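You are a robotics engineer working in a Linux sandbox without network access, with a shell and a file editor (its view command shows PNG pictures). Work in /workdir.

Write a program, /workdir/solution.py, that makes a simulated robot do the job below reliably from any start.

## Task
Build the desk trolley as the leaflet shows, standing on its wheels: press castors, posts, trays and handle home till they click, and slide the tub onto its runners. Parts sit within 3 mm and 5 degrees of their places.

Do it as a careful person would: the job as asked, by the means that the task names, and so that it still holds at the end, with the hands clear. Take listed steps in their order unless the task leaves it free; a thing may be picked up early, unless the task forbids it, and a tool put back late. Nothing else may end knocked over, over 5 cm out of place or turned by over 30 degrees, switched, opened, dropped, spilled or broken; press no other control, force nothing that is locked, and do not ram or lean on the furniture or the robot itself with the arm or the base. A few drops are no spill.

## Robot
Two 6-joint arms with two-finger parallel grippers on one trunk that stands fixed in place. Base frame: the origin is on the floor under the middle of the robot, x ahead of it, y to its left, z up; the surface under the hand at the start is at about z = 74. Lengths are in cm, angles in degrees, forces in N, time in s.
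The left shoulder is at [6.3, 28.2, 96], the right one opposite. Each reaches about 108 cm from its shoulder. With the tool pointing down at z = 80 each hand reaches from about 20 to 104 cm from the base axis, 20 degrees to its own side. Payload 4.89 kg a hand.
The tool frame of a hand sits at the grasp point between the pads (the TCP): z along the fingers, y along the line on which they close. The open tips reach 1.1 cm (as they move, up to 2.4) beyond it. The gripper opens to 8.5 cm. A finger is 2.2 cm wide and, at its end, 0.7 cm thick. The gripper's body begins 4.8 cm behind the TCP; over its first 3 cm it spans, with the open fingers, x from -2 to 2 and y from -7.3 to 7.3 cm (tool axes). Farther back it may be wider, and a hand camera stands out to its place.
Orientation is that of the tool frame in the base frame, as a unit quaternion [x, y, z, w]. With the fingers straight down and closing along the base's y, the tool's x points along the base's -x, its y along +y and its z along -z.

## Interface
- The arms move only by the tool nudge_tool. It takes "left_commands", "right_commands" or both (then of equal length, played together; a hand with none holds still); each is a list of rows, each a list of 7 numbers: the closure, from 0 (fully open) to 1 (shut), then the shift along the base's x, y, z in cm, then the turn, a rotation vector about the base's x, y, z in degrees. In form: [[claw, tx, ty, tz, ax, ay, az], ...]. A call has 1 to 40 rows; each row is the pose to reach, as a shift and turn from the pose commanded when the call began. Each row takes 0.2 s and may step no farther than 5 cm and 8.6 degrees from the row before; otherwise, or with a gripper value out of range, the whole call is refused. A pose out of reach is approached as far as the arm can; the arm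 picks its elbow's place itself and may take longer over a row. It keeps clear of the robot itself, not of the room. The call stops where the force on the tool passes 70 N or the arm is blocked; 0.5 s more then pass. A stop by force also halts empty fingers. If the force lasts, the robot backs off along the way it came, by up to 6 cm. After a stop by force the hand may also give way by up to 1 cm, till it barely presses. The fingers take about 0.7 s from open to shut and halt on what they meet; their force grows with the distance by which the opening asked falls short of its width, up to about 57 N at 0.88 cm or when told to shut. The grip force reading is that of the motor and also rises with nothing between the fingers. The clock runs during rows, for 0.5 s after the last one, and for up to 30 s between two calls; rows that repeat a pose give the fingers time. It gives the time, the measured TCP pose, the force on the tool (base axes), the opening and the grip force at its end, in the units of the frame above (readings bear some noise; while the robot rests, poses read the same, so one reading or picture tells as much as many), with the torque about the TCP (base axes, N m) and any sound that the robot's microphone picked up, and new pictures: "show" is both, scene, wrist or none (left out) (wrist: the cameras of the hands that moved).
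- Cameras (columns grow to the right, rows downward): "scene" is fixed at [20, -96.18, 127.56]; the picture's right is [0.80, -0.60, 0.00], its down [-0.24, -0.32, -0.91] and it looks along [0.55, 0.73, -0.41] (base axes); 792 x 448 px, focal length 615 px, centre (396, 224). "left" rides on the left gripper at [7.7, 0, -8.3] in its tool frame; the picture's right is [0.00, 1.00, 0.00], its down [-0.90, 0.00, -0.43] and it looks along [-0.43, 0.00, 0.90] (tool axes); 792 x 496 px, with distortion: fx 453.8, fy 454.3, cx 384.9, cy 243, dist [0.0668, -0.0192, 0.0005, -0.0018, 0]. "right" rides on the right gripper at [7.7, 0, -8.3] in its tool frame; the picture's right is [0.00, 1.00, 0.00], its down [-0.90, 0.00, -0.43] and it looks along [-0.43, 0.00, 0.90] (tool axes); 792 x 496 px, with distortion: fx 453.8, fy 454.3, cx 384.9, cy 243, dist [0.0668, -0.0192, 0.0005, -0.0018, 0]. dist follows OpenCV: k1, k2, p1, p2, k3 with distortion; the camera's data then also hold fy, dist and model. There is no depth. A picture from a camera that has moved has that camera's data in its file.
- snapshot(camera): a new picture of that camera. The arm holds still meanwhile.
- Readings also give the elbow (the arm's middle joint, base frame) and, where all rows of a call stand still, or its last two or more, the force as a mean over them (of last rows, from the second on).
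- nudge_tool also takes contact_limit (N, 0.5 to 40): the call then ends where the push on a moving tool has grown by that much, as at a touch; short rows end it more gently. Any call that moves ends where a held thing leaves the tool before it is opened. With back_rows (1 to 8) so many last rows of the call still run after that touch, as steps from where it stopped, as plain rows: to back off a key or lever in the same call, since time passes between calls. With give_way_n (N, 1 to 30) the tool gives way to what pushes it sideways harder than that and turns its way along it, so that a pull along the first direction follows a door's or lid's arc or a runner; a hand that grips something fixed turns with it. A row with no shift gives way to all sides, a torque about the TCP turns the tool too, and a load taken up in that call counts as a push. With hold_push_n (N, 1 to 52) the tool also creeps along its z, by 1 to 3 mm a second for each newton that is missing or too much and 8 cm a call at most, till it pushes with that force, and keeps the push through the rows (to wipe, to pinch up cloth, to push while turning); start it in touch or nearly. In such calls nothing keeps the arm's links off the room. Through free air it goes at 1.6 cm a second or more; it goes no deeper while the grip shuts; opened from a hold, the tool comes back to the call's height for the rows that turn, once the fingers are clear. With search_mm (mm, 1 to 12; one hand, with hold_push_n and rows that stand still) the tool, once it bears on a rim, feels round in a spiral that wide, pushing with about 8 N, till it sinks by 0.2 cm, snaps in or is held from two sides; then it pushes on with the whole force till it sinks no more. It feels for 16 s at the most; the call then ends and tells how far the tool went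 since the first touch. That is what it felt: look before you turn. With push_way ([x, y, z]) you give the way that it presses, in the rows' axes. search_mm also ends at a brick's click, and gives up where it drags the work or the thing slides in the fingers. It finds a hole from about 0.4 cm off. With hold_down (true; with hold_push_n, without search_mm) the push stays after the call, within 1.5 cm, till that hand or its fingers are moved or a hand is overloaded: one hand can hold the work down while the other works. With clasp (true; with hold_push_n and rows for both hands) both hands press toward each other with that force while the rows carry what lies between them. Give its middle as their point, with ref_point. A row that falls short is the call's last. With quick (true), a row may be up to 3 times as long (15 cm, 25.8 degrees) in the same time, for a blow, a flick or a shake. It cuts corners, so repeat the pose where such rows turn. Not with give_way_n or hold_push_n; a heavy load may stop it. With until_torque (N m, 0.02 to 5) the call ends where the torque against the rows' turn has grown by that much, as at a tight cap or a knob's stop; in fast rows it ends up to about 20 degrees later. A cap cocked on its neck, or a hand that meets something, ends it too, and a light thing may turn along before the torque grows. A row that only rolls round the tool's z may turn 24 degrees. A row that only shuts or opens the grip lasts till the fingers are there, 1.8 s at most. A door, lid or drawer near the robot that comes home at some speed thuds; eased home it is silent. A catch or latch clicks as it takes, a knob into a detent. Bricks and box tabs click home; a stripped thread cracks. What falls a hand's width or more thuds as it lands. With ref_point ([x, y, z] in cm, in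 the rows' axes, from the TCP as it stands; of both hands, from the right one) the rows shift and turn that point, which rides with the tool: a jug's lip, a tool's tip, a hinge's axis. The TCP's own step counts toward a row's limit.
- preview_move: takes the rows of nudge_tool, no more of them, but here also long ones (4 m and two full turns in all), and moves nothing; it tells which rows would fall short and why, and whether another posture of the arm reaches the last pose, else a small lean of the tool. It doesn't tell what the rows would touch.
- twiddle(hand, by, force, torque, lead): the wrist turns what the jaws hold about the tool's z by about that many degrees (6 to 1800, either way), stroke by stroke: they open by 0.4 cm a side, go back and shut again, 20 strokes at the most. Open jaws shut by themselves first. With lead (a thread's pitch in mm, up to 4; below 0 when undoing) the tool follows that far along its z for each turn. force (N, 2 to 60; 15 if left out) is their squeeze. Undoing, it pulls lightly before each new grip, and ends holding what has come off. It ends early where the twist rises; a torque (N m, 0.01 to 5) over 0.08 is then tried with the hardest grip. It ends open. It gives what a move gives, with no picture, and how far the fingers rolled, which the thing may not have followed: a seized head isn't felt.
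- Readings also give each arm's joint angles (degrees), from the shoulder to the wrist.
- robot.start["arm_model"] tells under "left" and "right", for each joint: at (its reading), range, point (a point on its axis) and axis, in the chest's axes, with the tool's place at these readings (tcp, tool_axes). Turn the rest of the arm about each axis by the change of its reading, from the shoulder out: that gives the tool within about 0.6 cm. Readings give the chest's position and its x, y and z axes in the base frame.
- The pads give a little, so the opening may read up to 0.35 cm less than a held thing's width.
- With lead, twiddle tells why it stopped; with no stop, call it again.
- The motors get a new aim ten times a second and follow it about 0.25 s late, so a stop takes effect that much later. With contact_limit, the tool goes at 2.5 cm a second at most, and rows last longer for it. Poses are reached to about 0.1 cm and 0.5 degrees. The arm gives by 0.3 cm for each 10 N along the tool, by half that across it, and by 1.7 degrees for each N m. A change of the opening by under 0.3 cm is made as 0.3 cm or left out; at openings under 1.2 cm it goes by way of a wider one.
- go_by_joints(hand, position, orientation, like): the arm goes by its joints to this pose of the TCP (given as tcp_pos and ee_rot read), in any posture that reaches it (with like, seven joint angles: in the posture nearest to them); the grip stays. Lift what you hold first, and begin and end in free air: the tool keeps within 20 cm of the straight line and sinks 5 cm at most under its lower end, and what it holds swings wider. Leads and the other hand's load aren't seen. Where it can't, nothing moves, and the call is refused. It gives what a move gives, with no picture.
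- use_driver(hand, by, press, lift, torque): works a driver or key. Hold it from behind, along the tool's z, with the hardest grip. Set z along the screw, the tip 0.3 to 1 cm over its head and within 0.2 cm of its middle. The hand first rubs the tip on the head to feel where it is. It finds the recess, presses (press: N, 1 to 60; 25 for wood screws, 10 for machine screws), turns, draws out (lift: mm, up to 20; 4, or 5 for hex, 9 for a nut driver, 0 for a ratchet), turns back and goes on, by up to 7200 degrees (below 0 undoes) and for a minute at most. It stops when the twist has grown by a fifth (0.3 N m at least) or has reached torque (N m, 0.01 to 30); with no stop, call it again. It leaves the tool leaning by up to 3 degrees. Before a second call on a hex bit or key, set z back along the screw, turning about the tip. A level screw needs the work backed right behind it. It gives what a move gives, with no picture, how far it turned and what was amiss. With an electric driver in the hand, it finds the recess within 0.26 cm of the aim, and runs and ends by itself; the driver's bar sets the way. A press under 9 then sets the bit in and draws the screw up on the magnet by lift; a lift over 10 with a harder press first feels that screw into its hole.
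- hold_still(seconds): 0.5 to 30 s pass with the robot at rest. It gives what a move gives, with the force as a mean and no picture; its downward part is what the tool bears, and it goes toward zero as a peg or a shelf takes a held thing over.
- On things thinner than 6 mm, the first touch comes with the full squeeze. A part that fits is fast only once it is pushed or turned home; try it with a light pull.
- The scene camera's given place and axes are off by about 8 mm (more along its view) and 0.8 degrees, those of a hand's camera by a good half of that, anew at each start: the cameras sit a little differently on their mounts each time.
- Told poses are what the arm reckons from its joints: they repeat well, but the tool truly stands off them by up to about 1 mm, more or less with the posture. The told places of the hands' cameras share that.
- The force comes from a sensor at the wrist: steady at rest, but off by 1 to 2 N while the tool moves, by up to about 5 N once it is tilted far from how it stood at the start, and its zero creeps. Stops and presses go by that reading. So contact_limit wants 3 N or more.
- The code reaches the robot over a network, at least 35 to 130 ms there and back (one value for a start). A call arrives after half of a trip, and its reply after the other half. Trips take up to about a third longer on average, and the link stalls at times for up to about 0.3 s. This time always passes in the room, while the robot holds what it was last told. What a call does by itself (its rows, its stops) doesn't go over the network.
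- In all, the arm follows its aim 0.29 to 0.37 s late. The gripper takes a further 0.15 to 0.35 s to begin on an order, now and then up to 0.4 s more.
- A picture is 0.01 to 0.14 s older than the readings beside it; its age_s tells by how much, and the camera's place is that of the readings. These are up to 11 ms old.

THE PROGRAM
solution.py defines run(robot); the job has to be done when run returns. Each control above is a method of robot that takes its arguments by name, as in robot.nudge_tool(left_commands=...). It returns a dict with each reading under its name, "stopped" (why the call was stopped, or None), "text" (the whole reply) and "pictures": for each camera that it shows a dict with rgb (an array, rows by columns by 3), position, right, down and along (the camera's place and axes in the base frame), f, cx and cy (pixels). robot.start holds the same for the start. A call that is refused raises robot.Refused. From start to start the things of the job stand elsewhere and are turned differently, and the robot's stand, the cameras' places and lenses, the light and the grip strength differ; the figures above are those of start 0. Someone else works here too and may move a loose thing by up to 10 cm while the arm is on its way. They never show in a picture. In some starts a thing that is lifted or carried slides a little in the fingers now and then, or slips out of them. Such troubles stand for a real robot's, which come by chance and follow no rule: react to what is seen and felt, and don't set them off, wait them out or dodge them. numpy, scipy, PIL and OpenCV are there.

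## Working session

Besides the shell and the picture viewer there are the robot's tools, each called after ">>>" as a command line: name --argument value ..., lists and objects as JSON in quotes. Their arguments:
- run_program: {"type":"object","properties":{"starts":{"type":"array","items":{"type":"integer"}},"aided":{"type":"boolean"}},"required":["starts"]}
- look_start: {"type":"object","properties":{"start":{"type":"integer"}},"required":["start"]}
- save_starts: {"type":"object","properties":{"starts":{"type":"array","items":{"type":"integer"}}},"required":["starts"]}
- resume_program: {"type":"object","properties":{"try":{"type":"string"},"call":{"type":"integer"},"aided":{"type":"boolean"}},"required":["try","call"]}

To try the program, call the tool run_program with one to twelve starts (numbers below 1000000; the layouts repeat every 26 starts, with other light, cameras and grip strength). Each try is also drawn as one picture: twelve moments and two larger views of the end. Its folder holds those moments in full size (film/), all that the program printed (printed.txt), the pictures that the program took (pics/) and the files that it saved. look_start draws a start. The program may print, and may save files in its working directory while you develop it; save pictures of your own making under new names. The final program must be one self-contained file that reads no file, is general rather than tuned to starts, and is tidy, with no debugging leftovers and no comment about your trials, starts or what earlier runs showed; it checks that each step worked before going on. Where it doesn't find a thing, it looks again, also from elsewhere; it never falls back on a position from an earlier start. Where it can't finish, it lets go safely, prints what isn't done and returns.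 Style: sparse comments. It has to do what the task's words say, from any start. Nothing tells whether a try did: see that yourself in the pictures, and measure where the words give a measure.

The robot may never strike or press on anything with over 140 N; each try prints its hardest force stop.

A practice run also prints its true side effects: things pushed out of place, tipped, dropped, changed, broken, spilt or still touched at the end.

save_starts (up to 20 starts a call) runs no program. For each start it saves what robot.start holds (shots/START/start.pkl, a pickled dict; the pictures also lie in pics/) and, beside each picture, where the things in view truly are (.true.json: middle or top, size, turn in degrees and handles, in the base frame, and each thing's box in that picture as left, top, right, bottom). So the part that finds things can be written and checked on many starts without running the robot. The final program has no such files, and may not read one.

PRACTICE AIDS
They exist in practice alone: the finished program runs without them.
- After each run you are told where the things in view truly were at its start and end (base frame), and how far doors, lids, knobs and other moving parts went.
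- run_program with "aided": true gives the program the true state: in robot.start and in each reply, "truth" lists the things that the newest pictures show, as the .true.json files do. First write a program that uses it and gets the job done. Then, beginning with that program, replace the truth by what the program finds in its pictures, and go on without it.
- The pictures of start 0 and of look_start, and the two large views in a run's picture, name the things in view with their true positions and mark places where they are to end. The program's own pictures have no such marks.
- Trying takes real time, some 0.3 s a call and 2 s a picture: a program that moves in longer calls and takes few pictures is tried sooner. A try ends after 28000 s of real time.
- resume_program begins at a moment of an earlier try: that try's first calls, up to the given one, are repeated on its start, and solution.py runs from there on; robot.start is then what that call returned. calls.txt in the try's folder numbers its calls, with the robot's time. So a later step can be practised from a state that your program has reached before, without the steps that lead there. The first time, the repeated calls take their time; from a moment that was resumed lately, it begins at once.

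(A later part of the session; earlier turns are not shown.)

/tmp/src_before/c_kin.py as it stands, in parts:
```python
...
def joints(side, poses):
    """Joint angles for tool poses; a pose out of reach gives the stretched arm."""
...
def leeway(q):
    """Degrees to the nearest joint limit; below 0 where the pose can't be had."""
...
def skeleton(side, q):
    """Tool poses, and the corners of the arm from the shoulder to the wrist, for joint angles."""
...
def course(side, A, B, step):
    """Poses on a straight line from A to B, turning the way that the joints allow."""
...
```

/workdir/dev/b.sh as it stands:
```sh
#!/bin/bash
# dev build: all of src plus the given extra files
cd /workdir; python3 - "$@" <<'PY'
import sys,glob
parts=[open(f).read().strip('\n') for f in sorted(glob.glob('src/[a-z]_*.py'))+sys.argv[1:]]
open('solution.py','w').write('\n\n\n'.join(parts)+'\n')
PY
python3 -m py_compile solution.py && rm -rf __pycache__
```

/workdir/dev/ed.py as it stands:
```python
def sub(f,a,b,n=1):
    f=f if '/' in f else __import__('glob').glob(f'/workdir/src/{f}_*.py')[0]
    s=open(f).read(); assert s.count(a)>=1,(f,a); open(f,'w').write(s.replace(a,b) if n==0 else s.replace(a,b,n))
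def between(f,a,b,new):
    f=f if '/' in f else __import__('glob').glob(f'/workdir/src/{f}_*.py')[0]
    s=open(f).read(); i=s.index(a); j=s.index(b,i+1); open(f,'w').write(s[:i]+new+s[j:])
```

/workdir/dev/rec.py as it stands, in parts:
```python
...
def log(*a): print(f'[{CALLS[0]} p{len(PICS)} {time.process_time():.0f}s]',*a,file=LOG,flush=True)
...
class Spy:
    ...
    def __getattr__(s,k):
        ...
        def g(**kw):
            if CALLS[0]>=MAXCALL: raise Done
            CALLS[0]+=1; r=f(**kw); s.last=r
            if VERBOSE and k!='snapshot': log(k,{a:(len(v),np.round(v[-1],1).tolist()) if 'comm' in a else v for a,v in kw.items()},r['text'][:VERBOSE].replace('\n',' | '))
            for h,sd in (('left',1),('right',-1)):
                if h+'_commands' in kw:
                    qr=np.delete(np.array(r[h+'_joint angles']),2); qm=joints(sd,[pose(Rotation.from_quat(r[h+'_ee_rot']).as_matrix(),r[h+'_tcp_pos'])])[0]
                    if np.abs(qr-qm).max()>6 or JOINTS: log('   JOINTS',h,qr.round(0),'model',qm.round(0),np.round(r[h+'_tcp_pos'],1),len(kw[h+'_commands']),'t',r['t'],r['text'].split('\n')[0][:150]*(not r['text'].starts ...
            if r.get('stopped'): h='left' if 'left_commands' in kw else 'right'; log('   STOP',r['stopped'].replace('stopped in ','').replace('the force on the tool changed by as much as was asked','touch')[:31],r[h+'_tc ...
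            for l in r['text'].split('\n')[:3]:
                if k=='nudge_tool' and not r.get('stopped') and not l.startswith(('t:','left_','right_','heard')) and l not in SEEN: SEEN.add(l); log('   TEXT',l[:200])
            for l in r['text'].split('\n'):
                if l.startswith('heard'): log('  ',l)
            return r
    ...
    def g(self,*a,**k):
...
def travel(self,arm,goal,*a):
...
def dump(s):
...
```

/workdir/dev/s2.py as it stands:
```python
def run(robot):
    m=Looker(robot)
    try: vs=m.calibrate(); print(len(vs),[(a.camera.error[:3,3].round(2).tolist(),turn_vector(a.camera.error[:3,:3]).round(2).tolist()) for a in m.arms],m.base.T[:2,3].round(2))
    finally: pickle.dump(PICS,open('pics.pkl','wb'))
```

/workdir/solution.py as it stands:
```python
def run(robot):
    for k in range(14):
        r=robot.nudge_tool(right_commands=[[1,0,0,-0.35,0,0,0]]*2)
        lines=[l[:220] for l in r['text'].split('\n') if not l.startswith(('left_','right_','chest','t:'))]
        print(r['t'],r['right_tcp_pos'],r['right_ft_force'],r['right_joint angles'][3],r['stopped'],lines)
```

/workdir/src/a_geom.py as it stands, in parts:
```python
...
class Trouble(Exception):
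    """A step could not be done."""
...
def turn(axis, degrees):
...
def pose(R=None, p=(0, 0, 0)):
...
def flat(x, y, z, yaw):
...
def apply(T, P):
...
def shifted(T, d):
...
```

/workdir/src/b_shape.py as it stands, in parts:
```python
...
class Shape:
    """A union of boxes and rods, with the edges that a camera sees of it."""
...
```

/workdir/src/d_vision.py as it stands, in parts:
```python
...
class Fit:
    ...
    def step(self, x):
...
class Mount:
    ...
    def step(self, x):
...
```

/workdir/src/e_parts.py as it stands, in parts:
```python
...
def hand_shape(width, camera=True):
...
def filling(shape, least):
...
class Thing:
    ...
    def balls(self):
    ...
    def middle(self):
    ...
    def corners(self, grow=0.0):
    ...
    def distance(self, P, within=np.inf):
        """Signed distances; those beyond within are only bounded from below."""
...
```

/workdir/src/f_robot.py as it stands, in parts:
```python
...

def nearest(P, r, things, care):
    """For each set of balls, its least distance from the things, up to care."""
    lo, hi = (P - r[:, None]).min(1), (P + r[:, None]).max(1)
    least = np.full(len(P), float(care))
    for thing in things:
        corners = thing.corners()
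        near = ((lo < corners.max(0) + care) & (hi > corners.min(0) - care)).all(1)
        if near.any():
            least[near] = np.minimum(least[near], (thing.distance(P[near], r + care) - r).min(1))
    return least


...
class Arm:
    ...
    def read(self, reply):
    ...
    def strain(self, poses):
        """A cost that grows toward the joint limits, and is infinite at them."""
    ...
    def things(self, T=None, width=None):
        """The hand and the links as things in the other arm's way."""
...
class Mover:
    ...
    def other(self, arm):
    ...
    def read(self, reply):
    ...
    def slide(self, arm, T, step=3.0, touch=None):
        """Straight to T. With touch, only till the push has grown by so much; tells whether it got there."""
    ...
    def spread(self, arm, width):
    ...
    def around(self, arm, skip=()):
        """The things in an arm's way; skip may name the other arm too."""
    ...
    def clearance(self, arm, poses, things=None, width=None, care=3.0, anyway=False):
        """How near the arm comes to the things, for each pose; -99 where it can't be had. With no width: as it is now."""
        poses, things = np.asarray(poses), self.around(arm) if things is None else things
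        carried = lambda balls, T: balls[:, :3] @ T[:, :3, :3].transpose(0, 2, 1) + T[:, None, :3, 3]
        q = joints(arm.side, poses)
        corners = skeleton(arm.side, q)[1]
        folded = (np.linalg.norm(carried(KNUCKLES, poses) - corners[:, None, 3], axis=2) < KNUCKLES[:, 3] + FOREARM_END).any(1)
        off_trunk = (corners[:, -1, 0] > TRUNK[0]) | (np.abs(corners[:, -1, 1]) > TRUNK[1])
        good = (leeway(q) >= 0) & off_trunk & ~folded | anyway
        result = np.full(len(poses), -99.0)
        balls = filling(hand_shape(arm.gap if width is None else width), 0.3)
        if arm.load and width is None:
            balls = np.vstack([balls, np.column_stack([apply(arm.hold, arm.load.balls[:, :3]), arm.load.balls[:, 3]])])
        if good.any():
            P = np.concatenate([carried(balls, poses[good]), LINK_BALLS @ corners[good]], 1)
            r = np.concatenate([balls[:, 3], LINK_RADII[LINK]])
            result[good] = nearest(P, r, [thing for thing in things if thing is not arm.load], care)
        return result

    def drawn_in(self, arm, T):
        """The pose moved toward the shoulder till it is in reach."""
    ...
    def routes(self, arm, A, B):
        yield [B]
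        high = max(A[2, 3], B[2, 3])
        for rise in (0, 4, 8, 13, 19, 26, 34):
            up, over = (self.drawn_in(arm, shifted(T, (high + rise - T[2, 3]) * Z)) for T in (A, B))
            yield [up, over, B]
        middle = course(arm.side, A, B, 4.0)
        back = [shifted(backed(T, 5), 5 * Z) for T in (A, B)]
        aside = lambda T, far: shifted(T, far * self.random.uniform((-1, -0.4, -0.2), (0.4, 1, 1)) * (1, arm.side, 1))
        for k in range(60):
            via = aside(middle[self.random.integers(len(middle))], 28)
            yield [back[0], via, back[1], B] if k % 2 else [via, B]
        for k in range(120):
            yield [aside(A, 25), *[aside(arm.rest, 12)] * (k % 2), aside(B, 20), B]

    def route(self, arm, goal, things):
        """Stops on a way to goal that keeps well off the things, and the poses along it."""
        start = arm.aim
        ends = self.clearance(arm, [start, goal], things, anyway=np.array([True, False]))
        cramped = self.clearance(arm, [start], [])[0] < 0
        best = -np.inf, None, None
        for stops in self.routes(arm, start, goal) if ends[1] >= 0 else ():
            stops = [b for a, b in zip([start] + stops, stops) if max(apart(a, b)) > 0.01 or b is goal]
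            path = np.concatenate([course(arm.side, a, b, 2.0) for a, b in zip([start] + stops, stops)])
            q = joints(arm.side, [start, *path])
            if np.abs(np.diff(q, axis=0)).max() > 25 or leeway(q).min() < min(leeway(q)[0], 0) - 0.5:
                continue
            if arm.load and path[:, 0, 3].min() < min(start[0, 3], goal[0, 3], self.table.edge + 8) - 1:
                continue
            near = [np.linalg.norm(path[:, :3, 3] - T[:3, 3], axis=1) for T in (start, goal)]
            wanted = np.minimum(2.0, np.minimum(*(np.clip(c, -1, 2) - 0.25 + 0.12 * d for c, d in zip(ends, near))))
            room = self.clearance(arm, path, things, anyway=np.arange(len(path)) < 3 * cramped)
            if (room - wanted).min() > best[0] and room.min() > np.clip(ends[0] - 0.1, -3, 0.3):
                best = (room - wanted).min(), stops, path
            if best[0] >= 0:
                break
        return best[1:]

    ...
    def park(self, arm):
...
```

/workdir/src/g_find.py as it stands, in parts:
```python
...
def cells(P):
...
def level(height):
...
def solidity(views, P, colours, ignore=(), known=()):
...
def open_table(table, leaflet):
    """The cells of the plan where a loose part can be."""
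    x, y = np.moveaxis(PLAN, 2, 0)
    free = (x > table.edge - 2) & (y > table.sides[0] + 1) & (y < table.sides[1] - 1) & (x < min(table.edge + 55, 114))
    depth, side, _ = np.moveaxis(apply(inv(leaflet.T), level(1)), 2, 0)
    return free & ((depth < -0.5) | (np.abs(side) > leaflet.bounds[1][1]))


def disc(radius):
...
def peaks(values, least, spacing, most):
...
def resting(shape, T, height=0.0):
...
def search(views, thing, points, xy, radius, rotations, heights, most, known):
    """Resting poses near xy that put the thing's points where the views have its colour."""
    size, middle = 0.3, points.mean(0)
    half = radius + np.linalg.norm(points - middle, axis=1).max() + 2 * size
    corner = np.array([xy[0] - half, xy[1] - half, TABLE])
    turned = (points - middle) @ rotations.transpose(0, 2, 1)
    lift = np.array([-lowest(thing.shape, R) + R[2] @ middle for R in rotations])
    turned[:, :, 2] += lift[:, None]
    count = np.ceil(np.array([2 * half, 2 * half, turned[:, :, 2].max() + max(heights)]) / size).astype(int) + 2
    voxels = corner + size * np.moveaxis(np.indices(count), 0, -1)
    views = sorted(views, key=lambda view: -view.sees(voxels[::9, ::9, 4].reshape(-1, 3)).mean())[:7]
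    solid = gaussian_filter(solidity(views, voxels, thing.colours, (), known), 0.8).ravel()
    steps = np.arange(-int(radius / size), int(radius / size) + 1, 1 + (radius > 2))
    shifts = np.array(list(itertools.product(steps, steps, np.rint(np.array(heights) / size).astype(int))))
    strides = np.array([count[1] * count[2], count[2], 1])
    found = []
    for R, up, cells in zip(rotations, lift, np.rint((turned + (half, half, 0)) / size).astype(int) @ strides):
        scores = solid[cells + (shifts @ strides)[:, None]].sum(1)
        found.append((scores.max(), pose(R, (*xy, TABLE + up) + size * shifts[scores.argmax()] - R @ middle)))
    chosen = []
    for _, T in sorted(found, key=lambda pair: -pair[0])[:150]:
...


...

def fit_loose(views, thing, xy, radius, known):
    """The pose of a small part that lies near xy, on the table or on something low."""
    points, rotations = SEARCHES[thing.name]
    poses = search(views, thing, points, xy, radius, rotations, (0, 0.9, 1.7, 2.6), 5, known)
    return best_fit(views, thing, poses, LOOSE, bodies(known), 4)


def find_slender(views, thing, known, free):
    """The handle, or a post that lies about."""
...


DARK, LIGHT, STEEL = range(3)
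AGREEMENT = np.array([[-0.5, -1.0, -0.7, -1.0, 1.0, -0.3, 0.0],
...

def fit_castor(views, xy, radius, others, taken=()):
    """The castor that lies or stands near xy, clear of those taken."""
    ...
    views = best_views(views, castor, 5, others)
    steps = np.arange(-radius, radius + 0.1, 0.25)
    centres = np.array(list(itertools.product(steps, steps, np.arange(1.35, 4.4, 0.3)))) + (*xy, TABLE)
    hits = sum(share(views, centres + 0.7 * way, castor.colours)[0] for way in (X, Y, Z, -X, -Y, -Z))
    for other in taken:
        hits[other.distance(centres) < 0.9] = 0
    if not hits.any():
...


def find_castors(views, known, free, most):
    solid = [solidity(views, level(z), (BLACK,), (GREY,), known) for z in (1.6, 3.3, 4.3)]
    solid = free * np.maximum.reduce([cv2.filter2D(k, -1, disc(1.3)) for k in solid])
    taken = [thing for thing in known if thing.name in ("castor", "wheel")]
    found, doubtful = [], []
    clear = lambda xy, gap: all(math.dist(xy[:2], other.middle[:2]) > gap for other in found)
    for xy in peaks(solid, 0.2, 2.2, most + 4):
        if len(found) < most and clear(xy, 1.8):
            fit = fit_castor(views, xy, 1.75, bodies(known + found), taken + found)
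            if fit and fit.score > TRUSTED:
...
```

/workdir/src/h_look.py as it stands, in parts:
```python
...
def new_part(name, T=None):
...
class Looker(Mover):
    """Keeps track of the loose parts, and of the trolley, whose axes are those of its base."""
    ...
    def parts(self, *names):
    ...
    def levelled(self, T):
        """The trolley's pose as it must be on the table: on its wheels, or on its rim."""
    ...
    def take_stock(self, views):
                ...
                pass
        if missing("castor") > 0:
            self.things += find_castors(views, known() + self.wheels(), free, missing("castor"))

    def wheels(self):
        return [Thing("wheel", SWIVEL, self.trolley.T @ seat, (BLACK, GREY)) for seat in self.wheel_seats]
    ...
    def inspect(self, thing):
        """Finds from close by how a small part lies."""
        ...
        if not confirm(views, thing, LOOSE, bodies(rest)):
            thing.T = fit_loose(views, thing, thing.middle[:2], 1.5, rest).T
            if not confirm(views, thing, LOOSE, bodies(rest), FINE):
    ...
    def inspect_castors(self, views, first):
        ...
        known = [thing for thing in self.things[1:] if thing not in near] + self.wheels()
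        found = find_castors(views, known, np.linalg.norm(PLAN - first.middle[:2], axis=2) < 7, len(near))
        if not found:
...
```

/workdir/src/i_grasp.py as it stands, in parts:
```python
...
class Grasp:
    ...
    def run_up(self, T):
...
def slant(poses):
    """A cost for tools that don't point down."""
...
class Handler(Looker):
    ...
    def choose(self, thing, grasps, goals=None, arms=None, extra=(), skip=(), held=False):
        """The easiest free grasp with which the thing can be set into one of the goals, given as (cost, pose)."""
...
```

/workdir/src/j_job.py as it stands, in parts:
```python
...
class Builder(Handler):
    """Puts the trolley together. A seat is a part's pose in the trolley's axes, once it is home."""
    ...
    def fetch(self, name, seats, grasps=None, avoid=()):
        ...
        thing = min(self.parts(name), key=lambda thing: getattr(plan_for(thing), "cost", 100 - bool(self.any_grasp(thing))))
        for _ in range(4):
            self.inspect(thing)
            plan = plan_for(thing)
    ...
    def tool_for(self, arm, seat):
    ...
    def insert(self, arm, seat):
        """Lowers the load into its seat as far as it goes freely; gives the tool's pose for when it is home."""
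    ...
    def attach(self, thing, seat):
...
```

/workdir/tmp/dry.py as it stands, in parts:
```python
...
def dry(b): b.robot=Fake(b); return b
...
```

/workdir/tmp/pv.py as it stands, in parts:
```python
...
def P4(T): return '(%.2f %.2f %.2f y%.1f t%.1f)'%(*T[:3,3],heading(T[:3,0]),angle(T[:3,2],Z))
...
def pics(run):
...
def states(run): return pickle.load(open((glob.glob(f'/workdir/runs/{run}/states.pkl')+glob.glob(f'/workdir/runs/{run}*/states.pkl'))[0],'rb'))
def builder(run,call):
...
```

View /workdir/tmp/a.png

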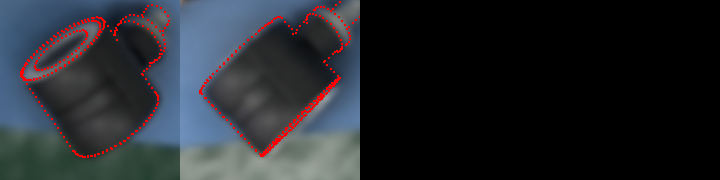

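```bash
cd /workdir; PYTHONPATH=dev python3 - <<'E'
from ed import *
between('g','def find_slender','DARK, LIGHT','''def cream_spots(views, known, free):
    solid = free * np.maximum.reduce([solidity(views, level(z), (CREAM,), (), known) for z in (0.9, 2.2, 3.6, 6.3)])
    return peaks(cv2.filter2D((solid > 0.4) * solid, -1, disc(6)), 0.015, 8, 3)


def find_slender(views, thing, known, free):
    """The handle, or a post that lies about."""
    fits = []
    for xy in cream_spots(views, known, free):
        fits.append(fit_loose(views, thing, xy, known))
        if fits[-1].score > 0.55:
            break
    return max(fits, key=lambda fit: fit.score, default=None)


''')
sub('g','def fit_loose(views, thing, xy, radius, known):','def fit_loose(views, thing, xy, known):')
sub('g','search(views, thing, points, xy, radius, rotations, (0, 0.9, 1.7, 2.6), 5, known)','search(views, thing, points, xy, 3.6, rotations, (0, 0.9, 1.7, 2.6), 5, known)')
sub('g','1 + (radius > 2))','2)')
sub('g','''def find_castors(views, known, free, most):
    solid = [solidity(views, level(z), (BLACK,), (GREY,), known) for z in (1.6, 3.3, 4.3)]
    solid = free * np.maximum.reduce([cv2.filter2D(k, -1, disc(1.3)) for k in solid])
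''','''def dark_spots(views, known, free, most):
    solid = [solidity(views, level(z), (BLACK,), (GREY,), known) for z in (1.6, 3.3, 4.3)]
    return peaks(free * np.maximum.reduce([cv2.filter2D(k, -1, disc(1.3)) for k in solid]), 0.2, 2.2, most)


def find_castors(views, known, free, most):
''')
sub('g','for xy in peaks(solid, 0.2, 2.2, most + 4):','for xy in dark_spots(views, known, free, most + 4):')
sub('h','fit_loose(views, thing, thing.middle[:2], 1.5, rest)','fit_loose(views, thing, thing.middle[:2], rest)')
sub('h','''                pass
        if missing("castor") > 0:
            self.things += find_castors(views, known() + self.wheels(), free, missing("castor"))
''','''                pass
            if missing(name) > 0:
                self.seek(name, cream_spots(views, known(), free))
        if missing("castor") > 0:
            self.things += find_castors(views, known() + self.wheels(), free, missing("castor"))
        if missing("castor") > 0:
            self.seek("castor", dark_spots(views, known() + self.wheels(), free, 3))

    def seek(self, name, spots):
        """Looks from close by at spots that have the colour of a missing part."""
        for xy in spots:
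            if len(self.parts(name)) < self.wanted[name]:
                R, shape = turn(Y, 90), SHAPES[name]
                self.things.append(new_part(name, resting(shape, pose(R, (*xy, 0) - R @ shape.middle))))
                try:
                    self.inspect(self.things[-1])
                except Trouble:
                    self.things.pop()
''')
E
cd tmp; sed -i 's/G\[.fit_loose.\]=.*/G["fit_loose"]=lambda views,thing,*a: fake_adjust(views,[thing.fit(LOOSE)])/' dry.py; cat > q.py <<'E'
from pv import *
import time,collections
d,goal=states('049_start123')['t314']
import pv
pv.states=lambda r:{0:d}
b=builder('x',0); arm=b.left
arm.aim=arm.T
print(P4(arm.T),P4(goal),joints(1,[arm.T,goal]).round(0),arm.width)
for k in range(4):
    t=time.process_time(); s,p=b.route(arm,goal,b.around(arm)); print(s and [P4(x) for x in s],time.process_time()-t)
arm.T=arm.aim=arm.rest
for k in range(4):
    t=time.process_time(); s,p=b.route(arm,goal,b.around(arm)); print(s and [P4(x) for x in s],time.process_time()-t)
E
python3 q.py
```

```text
(46.40 5.09 84.36 y-131.6 t111.2) (52.89 -11.32 75.36 y-90.6 t90.0) [[ 42.  50. 131. 246. 122.  42.]
 [ 53.  82.  77. 249. 143.  90.]] 4.64
['(52.89 -11.32 75.36 y-90.6 t90.0)'] 0.014085606000000084
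['(52.89 -11.32 75.36 y-90.6 t90.0)'] 0.008719749000000165
['(52.89 -11.32 75.36 y-90.6 t90.0)'] 0.008607290000000045
['(52.89 -11.32 75.36 y-90.6 t90.0)'] 0.008392740999999981
['(41.32 21.09 116.33 y-178.3 t149.8)', '(52.89 -11.32 75.36 y-90.6 t90.0)'] 0.09701388199999994
['(45.14 46.15 113.92 y170.0 t170.0)', '(48.56 34.22 89.13 y-140.8 t122.8)', '(47.89 -11.27 80.36 y-90.6 t90.0)', '(52.89 -11.32 75.36 y-90.6 t90.0)'] 0.14252771400000008
['(45.14 46.15 113.92 y170.0 t170.0)', '(52.53 31.06 98.24 y-178.3 t149.8)', '(47.89 -11.27 80.36 y-90.6 t90.0)', '(52.89 -11.32 75.36 y-90.6 t90.0)'] 0.09809907900000003
['(45.14 46.15 113.92 y170.0 t170.0)', '(53.74 41.78 106.73 y-154.7 t128.6)', '(47.89 -11.27 80.36 y-90.6 t90.0)', '(52.89 -11.32 75.36 y-90.6 t90.0)'] 0.10073965899999981
```

```bash
cd /workdir; python3 - <<'E'
import sys; sys.path.insert(0,'dev')
from ed import *
between('/workdir/dev/rec.py',"            for l in r['text'].split('\\n')[:3]:","            for l in r['text'].split('\\n'):\n                if l.startswith('heard')","""            for l in r['text'].split('\\n'):
                if 'out of reach' in l: h='left' if 'left_commands' in kw else 'right'; log('   TEXT',l.replace('out of reach, approached as far as the arm can','')[:200],r[h+'_tcp_pos'],r[h+'_joint angles'])
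""")
E
cd tmp; python3 - <<'E'
from pv import *
d,goal=states('049_start123')['t314']
p=pics('049_start123')[79]
pickle.dump((p['T']['left'],d['arms'][0][3],goal),open('/tmp/g.pkl','wb'))
E
cd ..; sed -n 305,316p runs/049_start123/calls.txt | tr '\n' ';'; cat > /tmp/hook.py <<'E'
def build(self):
    A,M,B=pickle.load(open('/tmp/g.pkl','rb'))
    self.things=[Thing("room", Shape().box((60, -95, 60), (130, 70, 78), 0), np.eye(4))]
    self.park(self.right)
    arm=self.left
    self.spread(arm,4.6)
    self.travel(arm,A)
    for T in (M,B):
        try: self.travel(arm,T)
        except Trouble as t: print(t)
        print(P4(arm.T))
    raise Done
Builder.build=build
E
dev/b.sh dev/rec.py /tmp/hook.py
```

```text
305 580.6 s nudge_tool;306 583.9 s nudge_tool;307 584.0 s snapshot;308 586.4 s nudge_tool;309 591.4 s nudge_tool;310 598.1 s nudge_tool;311 600.3 s nudge_tool;312 601.2 s nudge_tool;313 602.2 s nudge_tool;314 603.1 s nudge_tool;315 607.4 s nudge_tool;316 609.4 s nudge_tool;
```

>>> run_program --starts '[123]'

```text
start 123: the program ran to its end; ended at 22 s after 8 calls; force stops 0; side effects: none; picture: runs/056_start123/film.png
truly, at the start (base frame, cm): desk trolley base middle [81.5, -11.5, 75.3], turned -90.0 degrees; small hanging tub middle [69.4, -57.5, 75.8], turned 13.0 degrees; small castor middle [71.4, -46.4, 74.6], turned -30.0 degrees; small castor middle [63.0, -42.7, 74.7], turned 131.0 degrees; small castor middle [85.7, -31.9, 74.7], turned 105.0 degrees; small castor middle [69.3, -19.8, 74.7], turned -113.0 degrees; short post middle [67.7, 27.1, 79.5], turned -91.0 degrees; short post middle [67.6, 22.1, 79.5], turned -91.0 degrees; short post middle [67.5, 17.1, 79.5], turned -91.0 degrees; short post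 middle [67.4, 12.1, 79.5], turned -91.0 degrees; desk trolley shelf middle [97.8, 22.6, 75.3], turned 90.0 degrees; desk trolley top middle [87.8, -46.1, 75.8], turned 93.0 degrees; small push handle middle [83.9, 4.1, 75.7], turned -92.0 degrees; short post middle [73.1, 27.0, 79.5], turned -91.0 degrees; short post middle [73.0, 22.0, 79.5], turned -91.0 degrees; short post middle [72.9, 17.0, 79.5], turned -91.0 degrees
truly, at the end (base frame, cm): desk trolley base middle [81.5, -11.5, 75.3], turned -90.0 degrees; small hanging tub middle [69.4, -57.5, 75.8], turned 13.0 degrees; small castor middle [71.4, -46.4, 74.6], turned -30.0 degrees; small castor middle [63.0, -42.7, 74.7], turned 131.0 degrees; small castor middle [85.7, -31.9, 74.7], turned 105.0 degrees; short post middle [67.7, 27.1, 79.5], turned -91.0 degrees; short post middle [67.6, 22.1, 79.5], turned -91.0 degrees; short post middle [67.5, 17.1, 79.5], turned -91.0 degrees; short post middle [67.4, 12.1, 79.5], turned -91.0 degrees; desk trolley shelf middle [97.8, 22.6, 75.3], turned 90.0 degrees; desk trolley top middle [87.8, -46.1, 75.8], turned 93.0 degrees; small push handle middle [83.9, 4.1, 75.7], turned -92.0 degrees; short post middle [73.1, 27.0, 79.5], turned -91.0 degrees; short post middle [73.0, 22.0, 79.5], turned -91.0 degrees; short post middle [72.9, 17.0, 79.5], turned -91.0 degrees; short post middle [72.8, 12.0, 79.5], turned -91.0 degrees
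(46.41 5.14 84.33 y-131.5 t111.3)
there is no free way for the arm
(46.42 5.15 84.32 y-131.6 t111.4)
```

```bash
cd /workdir; cut -c1-330 runs/056_start123/log.txt; cd tmp; python3 - <<'E'
from pv import *
A,M,B=pickle.load(open('/tmp/g.pkl','rb'))
path=course(1,M,B,2.0); poses=np.array([M,*path]); q=joints(1,poses); c=skeleton(1,q)[1]
carried = lambda balls, T: balls[:, :3] @ T[:, :3, :3].transpose(0, 2, 1) + T[:, None, :3, 3]
print(np.column_stack([q.round(0),c[:,-1].round(1),c[:,3].round(1),(np.linalg.norm(carried(KNUCKLES, poses) - c[:, None, 3], axis=2) - KNUCKLES[:, 3]).round(1)]))
E
```

```text
[5 p0 1s]    TEXT left hand : row 1 (row 1: the arm would meet the robot's body; short by 1.8 cm and 6.0 degrees) [46.42, 5.15, 84.33] [41.8, 50.0, 0.0, 130.9, 245.5, 122.2, 42.0]
[6 p0 1s]    TEXT left hand : row 1 (row 1: the arm would meet the robot's body; short by 1.8 cm and 6.0 degrees) [46.42, 5.15, 84.33] [41.8, 50.0, 0.0, 130.9, 245.5, 122.2, 42.0]
[7 p0 1s]    TEXT left hand : row 1 (row 1: the arm would meet the robot's body; short by 1.8 cm and 6.0 degrees) [46.42, 5.15, 84.33] [41.8, 50.0, 0.0, 130.9, 245.5, 122.2, 42.0]
[8 p0 1s]    TEXT left hand : row 1 (row 1: the arm would meet the robot's body; short by 1.8 cm and 6.0 degrees) [46.42, 5.15, 84.32] [41.8, 50.0, 0.0, 130.9, 245.5, 122.2, 42.0]
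[8 p0 1s]    travel left (46.41 5.14 84.33 y-131.5 t111.3) -> (52.89 -11.32 75.36 y-90.6 t90.0) [3. 3.] other (46.02 -45.99 103.96 y-170.0 t170.1)
[8 p0 1s] end
[[ 42.   50.  131.  246.  122.   42.   24.    7.8  93.1  29.8  20.6  84.1  11.5  21.3  11.7  13.1  20.8]
 [ 44.   53.  127.  247.  125.   46.   24.2   6.2  91.4  30.6  18.6  82.2  11.   20.9  11.4  12.7  20.9]
 [ 45.   56.  123.  248.  127.   51.   24.5   4.6  89.6  31.5  16.6  80.3  10.6  20.5  11.   12.3  20.9]
 [ 46.   59.  118.  249.  129.   55.   24.8   2.9  87.9  32.3  14.5  78.5  10.3  20.1  10.7  11.9  21. ]
 [ 47.   62.  114.  250.  131.   60.   25.2   1.3  86.2  33.2  12.4  76.7  10.   19.7  10.5  11.6  21.1]
 [ 49.   65.  109.  250.  133.   64.   25.6  -0.4  84.6  34.   10.3  74.9   9.8  19.4  10.2  11.3  21.2]
 [ 50.   68.  105.  251.  135.   68.   26.1  -2.1  83.   34.9   8.1  73.2   9.6  19.    9.9  11.   21.2]
 [ 50.   71.  100.  251.  137.   73.   26.5  -3.9  81.4  35.8   5.9  71.5   9.4  18.6   9.7  10.7  21.3]
 [ 51.   73.   94.  251.  138.   77.   27.   -5.6  79.8  36.7   3.7  69.9   9.3  18.3   9.5  10.4  21.3]
 [ 52.   76.   89.  250.  140.   81.   27.6  -7.4  78.3  37.6   1.5  68.3   9.3  17.9   9.3  10.1  21.4]
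 [ 53.   79.   83.  250.  141.   86.   28.1  -9.2  76.8  38.5  -0.8  66.8   9.2  17.5   9.1   9.9  21.5]
 [ 53.   82.   77.  249.  143.   90.   28.7 -11.1  75.4  39.4  -3.1  65.4   9.3  17.2   8.9   9.6  21.5]]
```

```bash
cd /workdir; PYTHONPATH=dev python3 - <<'E'
from ed import *
sub('f','''        off_trunk = (corners[:, -1, 0] > TRUNK[0]) | (np.abs(corners[:, -1, 1]) > TRUNK[1])
        good = (leeway(q) >= 0) & off_trunk & ~folded | anyway
''','''        good = (leeway(q) >= 0) & (off_trunk(corners) > 0) & ~folded | anyway
''')
sub('f','''def nearest(P, r''','''def off_trunk(corners):
    return np.maximum(corners[:, -1, 0] - TRUNK[0], np.abs(corners[:, -1, 1]) - TRUNK[1])


def nearest(P, r''')
sub('f','''        yield [B]
        high = max(A[2, 3], B[2, 3])
        for rise in (0, 4, 8, 13, 19, 26, 34):
            up, over = (self.drawn_in(arm, shifted(T, (high + rise - T[2, 3]) * Z)) for T in (A, B))
            yield [up, over, B]
''','''        """Plain ways first, unless the robot has just cut one short."""
        high = max(A[2, 3], B[2, 3])
        if not arm.short:
            yield [B]
            for rise in (0, 4, 8, 13, 19, 26, 34):
                up, over = (self.drawn_in(arm, shifted(T, (high + rise - T[2, 3]) * Z)) for T in (A, B))
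                yield [up, over, B]
''')
sub('f','''        ends = self.clearance(arm, [start, goal], things, anyway=np.array([True, False]))
''','''        trunk_room = lambda poses: off_trunk(skeleton(arm.side, joints(arm.side, poses))[1]) / 2
        ends = self.clearance(arm, [start, goal], things, anyway=np.array([True, False]))
        trunk_ends = trunk_room([start, goal])
''')
sub('f','''            wanted = np.minimum(2.0, np.minimum(*(np.clip(c, -1, 2) - 0.25 + 0.12 * d for c, d in zip(ends, near))))
            room = self.clearance(arm, path, things, anyway=np.arange(len(path)) < 3 * cramped)
            if (room - wanted).min() > best[0] and room.min() > np.clip(ends[0] - 0.1, -3, 0.3):
                best = (room - wanted).min(), stops, path
''','''            wanted = lambda ends: np.minimum(2.0, np.minimum(*(np.clip(c, -1, 2) - 0.25 + 0.12 * d for c, d in zip(ends, near))))
            room = self.clearance(arm, path, things, anyway=np.arange(len(path)) < 3 * cramped)
            spare = np.minimum(room - wanted(ends), trunk_room(path) - wanted(trunk_ends)).min()
            if spare > best[0] and room.min() > np.clip(ends[0] - 0.1, -3, 0.3):
                best = spare, stops, path
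''')
sub('f','''        for _ in range(4):
            stops = self.route(arm, goal, self.around(arm))[0]''','''        for _ in range(6):
            stops = self.route(arm, goal, self.around(arm))[0]''')
E
cd tmp; cat >> dry.py <<'E'
Builder.enter=lambda s,arm,seat,out: s.slide(arm,s.tool_for(arm,seat))
def _ft(self,views): self.trolley.T=self.levelled(self.trolley.T)
Looker.find_trolley=_ft
E
time OMP_NUM_THREADS=1 QUICK=1 python3 d3.py 2>&1 | cut -c1-250
```

```text
1  caR caR caR caR tu+clr:hanR+put+dragLL<19,-11,-90> trL trR haL+pass haR pu 329 12s
0  caR caR caR caR tu+dragLL<19,-12,90> trL trR haR haR pu 303 19s
2  caR caR caR caRx+putR tu+dragLR<19,-23,90> trL trR haR haR pu 323 22s
3  caR caR caR caR tu+clr:hanR+put+dragLL<19,-6,90> trL trR haR+pass haR pu 339 23s
4  caR caL caL caR tu+dragLL<19,-2,90> trL trR haL haR pu 297 13s
5  caR caR caR caR tu+clr:hanL+put+dragLL<19,-7,90> trL trR haL+pass haR pu 332 14s
6  caR caR caR ca+room+dragR tu+clr:hanL+put+dragLL<19,-8,-90> trL trR haL+pass haR pu 346 12s
8  caR caR caR ca+room+dragR tu+dragLR<19,-21,90> trL trR haR haR pu 324 29s
7  caR caR caLx+putRx(7s) ca+room+dragLx tu+dragLL<19,-6,90> trL trR haL+pass haR pu 355 36s
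10  caR caR caR ca+room+dragRx tu+dragLL<19,-5,90> trL trR haL haR pu 323 20s
9  caL caL caL caRx+putRx(10s) tu+clr:hanL+put+dragLL<19,-6,90> trL trR haL+pass haR pu 358 31s
11  caR caR caR caR tu+clr:hanL+put+dragLL<19,-6,90> trL trR haL+pass haR pu 332 13s
12  caR caR caR caR tu+dragLL(6s)<19,-7,90> trL trR haR haR pu 312 21s
13  caR caR caR caR tu+dragLR<19,-17,90> trL trR haR haR pu 313 19s
15  caR caR caR caLx tu+clr:hanL+put+dragLL<19,-11,90> trL trR haL+pass haR pu 338 20s
14  caR caR caRx ca+room+dragRx tu+clr:hanR+put+dragLL<19,-15,-90> trL trR haL+pass haR pu 347 27s
16  caR caR caR caR tu+dragLL<19,-12,90> trL trR haL haR pu 310 18s
17  caR caL caR caRx tu+clr:hanL+put+dragLL<19,-2,90> trL trR haL+pass haR pu 324 19s
18  caR caR caR caR tu+clr:hanR+put+dragLL<19,-12,90> trL trR haR+pass[!there is no room to pass the handle on] 247 22s
19  caR caR caR ca+room+clr:tubR+putRx tu+dragLL<19,-11,90> trL trR haL+pass haR pu 331 29s
20  caR caR caL caR tu+dragLL<19,-12,90> trL trR haL+pass haR pu 316 18s
21  caR caR caR caR tu+clr:hanL+put+dragLR<19,-21,90> trR trR haL+pass haR(6s) pu 332 25s
22  caR caR caL caR tu+dragLL(6s)<19,-17,90> trL trR haL haR pu 305 24s
23  caR caR caR caR tu+clr:hanR+put+dragLR<19,-21,90> trL trR haR+pass+pass haR pu 351 19s
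25  caR caR caR caR tu+clr:hanL+put+dragLR<19,-16,90> trL trR haL+pass haR pu 339 18s
24  caR(11s) caRx(9s) caLx+putL(13s) caR tu+dragLL<19,1,90> trL trR haL haR pu 320 48s
real	4m57.700s
user	9m29.774s
sys	0m0.978s
```

```bash
cd /workdir/tmp; cat > q.py <<'E'
from dry import *
b=dry(builder('18',None))
def persist(step,*a):
    if step.__name__=='mount_post': b.attach(b.parts('post')[0],flat(*a[0][:2],a[1]*TIER+RIM,0)); return
    step(*a)
b.persist=persist; b.calibrate=lambda: None
_h=b.hand_over
def ho(giver,grasps,goals=None):
    thing=giver.load; taker=b.other(giver)
    print('giver',giver.name,'grasp',P4(giver.grasp.T),giver.grasp.width,'trolley',P4(b.trolley.T),len(grasps),goals and len(goals))
    giving, balls = Thing("hand", hand_shape(3.4), inv(giver.hold)), filling(hand_shape(3.4), 0.3)
    fits = lambda grasp: min((giving.distance(apply(T, balls[:, :3]), 3) - balls[:, 3]).min() for T in grasp.run_up(grasp.T))
    f=np.array([fits(g) for g in grasps]); c=np.array([g.cost for g in grasps])
    pl=[b.choose(thing,[g],goals,[taker],held=True) for g in grasps]
    ok=np.array([p is not None for p in pl])
    print('fit>1',(f>1).sum(),'cheap',(c<0.4).sum(),'serve',ok.sum(),'all',((f>1)&(c<0.4)&ok).sum(),'w/o cheap',((f>1)&ok).sum(), 'fit>.5',((f>.5)&ok).sum())
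    print([ (round(g.cost,2),round(x,1),round(p.cost,2)) for g,x,p in zip(grasps,f,pl) if p][:40])
    return _h(giver,grasps,goals)
b.hand_over=ho
try: b.build()
except Trouble as t: print(t)
E
OMP_NUM_THREADS=1 python3 q.py
```

```text
giver right grasp (0.71 5.70 -0.21 y0.0 t45.0) 2.02 trolley (78.40 -11.51 79.08 y-90.0 t0.0) 420 1
fit>1 420 cheap 168 serve 64 all 20 w/o cheap 64 fit>.5 64
[(0.29, np.float64(2.0), np.float64(0.69)), (0.57, np.float64(1.9), np.float64(0.97)), (0.29, np.float64(2.0), np.float64(0.69)), (0.57, np.float64(1.9), np.float64(0.97)), (0.48, np.float64(1.6), np.float64(0.87)), (0.76, np.float64(2.1), np.float64(1.15)), (0.48, np.float64(1.6), np.float64(0.87)), (0.76, np.float64(2.1), np.float64(1.15)), (0.48, np.float64(2.2), np.float64(0.87)), (0.76, np.float64(2.6), np.float64(1.15)), (0.48, np.float64(2.2), np.float64(0.87)), (0.76, np.float64(2.6), np.float64(1.15)), (0.17, np.float64(1.8), np.float64(0.52)), (0.45, np.float64(2.1), np.float64(0.8)), (0.29, np.float64(1.9), np.float64(0.85)), (0.57, np.float64(1.9), np.float64(1.13)), (0.17, np.float64(1.8), np.float64(0.52)), (0.45, np.float64(2.1), np.float64(0.8)), (0.29, np.float64(1.9), np.float64(0.85)), (0.57, np.float64(1.9), np.float64(1.13)), (0.35, np.float64(1.3), np.float64(0.7)), (0.63, np.float64(1.7), np.float64(0.98)), (0.48, np.float64(1.3), np.float64(1.04)), (0.76, np.float64(1.8), np.float64(1.32)), (0.35, np.float64(1.3), np.float64(0.7)), (0.63, np.float64(1.7), np.float64(0.98)), (0.48, np.float64(1.3), np.float64(1.04)), (0.76, np.float64(1.8), np.float64(1.32)), (0.35, np.float64(1.8), np.float64(0.7)), (0.63, np.float64(2.1), np.float64(0.98)), (0.48, np.float64(2.2), np.float64(1.04)), (0.76, np.float64(2.6), np.float64(1.32)), (0.35, np.float64(1.8), np.float64(0.7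)), (0.63, np.float64(2.1), np.float64(0.98)), (0.48, np.float64(2.2), np.float64(1.04)), (0.76, np.float64(2.6), np.float64(1.32)), (0.17, np.float64(2.2), np.float64(0.82)), (0.45, np.float64(2.4), np.float64(1.1)), (0.29, np.float64(2.1), np.float64(1.12)), (0.57, np.float64(2.2), np.float64(1.4))]
there is no room to pass the handle on
```

```bash
cd /workdir/tmp; cat > q2.py <<'E'
exec(open('q.py').read().split("_h=b.hand_over")[0])
import collections
def ho(giver,grasps,goals=None):
    self=b; taker, thing = self.other(giver), giver.load
    giving, balls = Thing("hand", hand_shape(3.4), inv(giver.hold)), filling(hand_shape(3.4), 0.3)
    fits = lambda grasp: min((giving.distance(apply(T, balls[:, :3]), 3) - balls[:, 3]).min() for T in grasp.run_up(grasp.T))
    plans = [self.choose(thing, [grasp], goals, [taker], held=True) for grasp in grasps if grasp.cost < 0.4 and fits(grasp) > 1]
    pickle.dump((giver.hold,[(p.grasp.T,p.cost) for p in plans if p]),open('/tmp/ho.pkl','wb'))
    places = np.tile(np.eye(4), (20000, 1, 1))
    places[:, :3, :3] = Rotation.random(len(places), self.random).as_matrix()
    places[:, :3, 3] = self.random.uniform((self.table.edge + 10, -45, 84), (self.table.edge + 22, 30, 112), (len(places), 3))
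    gives = places @ inv(giver.hold)
    first = giver.strain(gives) + slant(gives) + (places[:, 2, 3] - TABLE) / 20
    places, gives, first = (k[first < 4] for k in (places, gives, first)); print(len(places))
    options = []
    for plan in filter(None, plans):
        takes = places @ plan.grasp.T
        cost = first + plan.cost + taker.strain(takes) + slant(takes)
        options += [(cost[k], k, plan) for k in np.argsort(cost) if np.isfinite(cost[k])]
    print(len(options))
    rest = self.around(giver, [taker, thing]); C=collections.Counter(); t=time.process_time()
    for n,(c, k, plan) in enumerate(sorted(options, key=lambda option: option[0])[:6000]):
        give, take = giver.grasp.run_up(gives[k]), plan.grasp.run_up(places[k] @ plan.grasp.T)
        r=0 if self.clearance(giver, give, rest).min() <= 2.5 else 1 if self.clearance(taker, take, rest, 3.4).min() <= 2.5 else 2 if self.clearance(taker, take, giver.things(give[0], 3.4), 3.4).min() <= 0.8 else 3 if self.clearance(giver, give, taker.things(take[0], 3.4), 3.4).min() <= 0.8 else 4
        C[r]+=1
        if r==4 and C[4]<6: print(n,round(c,2),P4(gives[k]),P4(take[0]))
        if n%1500==0: print(n,c,dict(C),time.process_time()-t)
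    print(C); raise Trouble('x')
b.hand_over=ho
try: b.build()
except Trouble as t: print(t)
E
OMP_NUM_THREADS=1 python3 q2.py
```

```text
5305
7124
0 3.786777836237449 {0: 1} 0.005898013999999563
744 5.18 (79.66 12.17 104.76 y31.9 t109.9) (77.53 17.38 111.27 y36.4 t114.3)
745 5.18 (79.66 12.17 104.76 y31.9 t109.9) (77.53 17.38 111.27 y-143.6 t114.3)
835 5.23 (78.56 -32.61 102.05 y29.1 t95.0) (73.10 -29.77 108.06 y37.9 t117.4)
836 5.23 (78.56 -32.61 102.05 y29.1 t95.0) (73.10 -29.77 108.06 y-142.1 t117.4)
1005 5.3 (78.32 -31.82 109.95 y46.1 t111.3) (74.04 -26.97 115.62 y35.2 t108.5)
1500 5.559295171488891 {0: 1402, 1: 87, 4: 12} 6.621058708000001
3000 6.220558613260147 {0: 2753, 1: 193, 4: 55} 13.280255170999999
4500 6.8752537910981735 {0: 4051, 1: 344, 4: 106} 18.457476033
Counter({0: 5254, 1: 530, 4: 216})
x
```

```bash
cd /workdir; PYTHONPATH=dev python3 - <<'E'
from ed import *
between('i','''        places, gives, first = (k[first < 4] for k in (places, gives, first))''','''                    and self.clearance(taker, take, giver.things''','''        rest, free = self.around(giver, [taker, thing]), first < 4
        for by in (0, 6):
            free[free] = self.clearance(giver, gives[free] @ pose(None, -by * Z), rest) > 2.5
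        places, gives, first = places[free], gives[free], first[free]
        options = []
        for plan in filter(None, plans):
            takes = places @ plan.grasp.T
            cost = first + plan.cost + taker.strain(takes) + slant(takes)
            options += [(cost[k], k, plan) for k in np.argsort(cost)[:150] if np.isfinite(cost[k])]
        for _, k, plan in sorted(options, key=lambda option: option[0])[:1500]:
            give, take = giver.grasp.run_up(gives[k]), plan.grasp.run_up(places[k] @ plan.grasp.T)
            if (self.clearance(taker, take, rest, 3.4).min() > 2.5
''')
E
sed -n '/def hand_over/,/def measure/p' src/i_grasp.py | tail -28; cd tmp; OMP_NUM_THREADS=1 QUICK=1 python3 d3.py 18 23 1 3 2>&1 | cut -c1-200; cat c4.py | head -50
```

```text
        places[:, :3, 3] = self.random.uniform((self.table.edge + 10, -45, 84), (self.table.edge + 22, 30, 112), (len(places), 3))
        gives = places @ inv(giver.hold)
        first = giver.strain(gives) + slant(gives) + (places[:, 2, 3] - TABLE) / 20
        rest, free = self.around(giver, [taker, thing]), first < 4
        for by in (0, 6):
            free[free] = self.clearance(giver, gives[free] @ pose(None, -by * Z), rest) > 2.5
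        places, gives, first = places[free], gives[free], first[free]
        options = []
        for plan in filter(None, plans):
            takes = places @ plan.grasp.T
            cost = first + plan.cost + taker.strain(takes) + slant(takes)
            options += [(cost[k], k, plan) for k in np.argsort(cost)[:150] if np.isfinite(cost[k])]
        for _, k, plan in sorted(options, key=lambda option: option[0])[:1500]:
            give, take = giver.grasp.run_up(gives[k]), plan.grasp.run_up(places[k] @ plan.grasp.T)
            if (self.clearance(taker, take, rest, 3.4).min() > 2.5
                    and self.clearance(taker, take, giver.things(give[0], 3.4), 3.4).min() > 0.8
                    and self.clearance(giver, give, taker.things(take[0], 3.4), 3.4).min() > 0.8):
                break
        else:
            raise Trouble(f"there is no room to pass the {thing.name} on")
        self.travel(giver, gives[k])
        self.measure(giver)
        self.take(taker, thing, plan.grasp)
        taker.lay = giver.lay
        self.let_go(giver)
        return plan

    def measure(self, arm, spots=(), helps=1):
23  caR caR caR caR tu+clr:hanR+put+dragLR<19,-21,90> trL trR haR+pass+pass(6s) haR pu 351 17s
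18  caR caR caR caR tu+clr:hanR+put+dragLL<19,-12,90> trL trR haR+pass haR pu 342 20s
1  caR caR caR caR tu+clr:hanR+put+dragLL<19,-11,-90> trL trR haL+pass haR pu 329 16s
3  caR caR caR caR tu+clr:hanR+put+dragLL<19,-6,90> trL trR haR+pass(9s) haR pu 339 27s
"""survey castor benchmark"""
from s2 import *
from truth import truth
import pv,time
def go(run):
    n=int(run.split('start')[1]); b=builder(run,first(run)); vs,_=views(run,1)
    b.things=[t for t in b.things if t.name!='castor']
    if not b.parts('handle'): b.things+=builder(str(n),None).parts('handle')
    t=time.process_time(); F=find_castors(vs,b.things[1:],open_table(b.table,b.leaflet),4); t=time.process_time()-t
    TR=[x for x in truth(n)+(truth(n+26) if n<6 else []) if 'castor' in x['name'] and x['size'][0]<3]; out=[]
    for c in F:
        sc=adjust(best_views(vs,c,5,bodies(b.things)),[c.fit([.05,.05,.05,1,1,1])],FINE[2:],others=bodies(b.things)).score
        p=apply(c.T,-0.4*Z); m=min(TR,key=lambda x:math.dist(x['centre'],p),default=None)
        if m and math.dist(m['centre'],p)<0.7 and abs(m['tilt']-angle(c.T[:3,2],Z))<8 and abs(wrap(m['yaw']-heading(c.T[:3,0])))<12: out.append('ok%.2f'%sc)
        else: out.append(P4(c.T)+'%.2f'%sc+(str((m['centre'],m['yaw'],m['tilt'])) if m and math.dist(m['centre'],p)<5 else ''))
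    print(n,len(F),*out,'%.0fs'%t,flush=True)
    b.things+=F; d=states(run)[first(run)]
    d['things']=[{k:(dict(v.__dict__) if k=='shape' else v) for k,v in t.__dict__.items() if k!='crate'} for t in b.things]
    pickle.dump(d,open('/workdir/tmp/states/%s.pkl'%n,'wb'))
if __name__=='__main__':
    import multiprocessing as mp
    R={}
    for r in sorted(glob.glob('/workdir/runs/04[345]_*')): R[int(r.split('start')[1])]=os.path.basename(r)
    mp.Pool(2).map(go,[R[k] for k in sorted(R) if not sys.argv[1:] or str(k) in sys.argv[1:]],1)
```

```bash
cd /workdir/tmp; grep -v -E "b.things\+=F|d\['things'\]=|pickle.dump" c4.py > c5.py; time OMP_NUM_THREADS=1 python3 c5.py 2>&1 | cut -c1-220
```

```text
1 4 ok0.76 ok0.74 ok0.80 ok0.76 16s
0 4 ok0.72 ok0.76 ok0.74 ok0.75 17s
3 4 ok0.62 ok0.77 (73.89 -25.01 75.75 y-2.8 t42.4)0.67 ok0.54 16s
2 4 ok0.73 ok0.78 ok0.64 (98.97 -23.48 74.93 y173.5 t50.0)0.79 18s
4 4 ok0.80 ok0.79 ok0.76 ok0.64 16s
5 4 (95.63 -14.14 74.98 y-10.5 t52.4)0.81 (80.71 -24.71 74.94 y37.8 t51.0)0.86 (70.83 3.72 74.99 y-146.0 t48.9)0.76 (68.51 -2.68 75.01 y162.6 t51.7)0.79 17s
6 4 ok0.79 (100.73 -0.43 74.82 y-177.8 t50.4)0.84 ok0.79 ok0.76 15s
7 4 ok0.73 ok0.65 ok0.81 ok0.65 18s
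8 4 ok0.71 ok0.79 ok0.77 ok0.74 19s
9 4 ok0.75 ok0.80 ok0.81 (61.52 -23.91 75.59 y-90.2 t1.1)0.78 17s
10 4 ok0.81 ok0.71 ok0.68 (98.94 -28.67 74.92 y151.6 t51.3)0.79 20s
11 4 ok0.75 (76.06 -2.40 74.91 y-150.3 t49.5)0.72([75.6, -6.2, 74.7], -92.0, 52) ok0.79 (105.15 -9.41 74.86 y169.7 t49.3)0.77 30s
12 4 ok0.71 ok0.80 ok0.72 ok0.79 27s
13 4 ok0.83 ok0.82 ok0.78 ok0.79 21s
14 4 ok0.70 ok0.70 ok0.70 ok0.80 25s
15 4 ok0.80 ok0.80 ok0.81 ok0.79 27s
16 4 ok0.77 ok0.77 ok0.77 ok0.78 25s
17 4 ok0.71 ok0.75 ok0.81 ok0.81 24s
18 4 ok0.73 ok0.78 ok0.75 ok0.75 28s
19 4 ok0.80 ok0.76 ok0.81 (59.26 -40.67 74.78 y-147.5 t55.6)0.40([63.0, -42.7, 74.7], 131.0, 52) 39s
20 4 ok0.75 ok0.78 ok0.74 ok0.74 23s
21 4 ok0.77 ok0.75 (97.73 -14.14 75.02 y-34.0 t52.3)0.82 ok0.77 27s
22 4 ok0.74 ok0.80 ok0.83 ok0.81 20s
23 4 ok0.78 ok0.79 ok0.76 ok0.76 25s
24 4 ok0.73 ok0.71 ok0.69 ok0.80 26s
25 4 ok0.80 ok0.74 ok0.75 ok0.71 26s
real	5m34.471s
user	10m18.496s
sys	0m10.702s
```

```bash
cd /workdir; PYTHONPATH=dev python3 - <<'E'
from ed import *
sub('g','free = (x > table.edge - 2)','free = (x > table.edge - 0.4)')
sub('g','def fit_castor(views, xy, radius, others, taken=()):','def fit_castor(views, xy, free, others, taken):')
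sub('g','steps = np.arange(-radius, radius + 0.1, 0.25)\n    centres','steps = np.arange(-1.75, 1.8, 0.25)\n    centres')
sub('g','''for way in (X, Y, Z, -X, -Y, -Z))
''','''for way in (X, Y, Z, -X, -Y, -Z))
    hits *= free[tuple(cells(centres).T)]
''')
sub('g','fit_castor(views, xy, 1.75, bodies','fit_castor(views, xy, free, bodies')
sub('h','''        found = find_castors(views, known, np.linalg.norm(PLAN - first.middle[:2], axis=2) < 7, len(near))''','''        free = open_table(self.table, self.leaflet) & (np.linalg.norm(PLAN - first.middle[:2], axis=2) < 7)
        found = find_castors(views, known, free, len(near))''')
E
cd tmp; OMP_NUM_THREADS=1 python3 c5.py 19 3 | cut -c1-200; cd ..; dev/b.sh dev/rec.py
```

```text
3 4 ok0.62 ok0.77 (73.89 -25.01 75.75 y-2.8 t42.4)0.67 ok0.54 26s
19 4 ok0.80 ok0.76 ok0.81 (59.26 -40.67 74.78 y-147.5 t55.6)0.40([63.0, -42.7, 74.7], 131.0, 52) 37s
```

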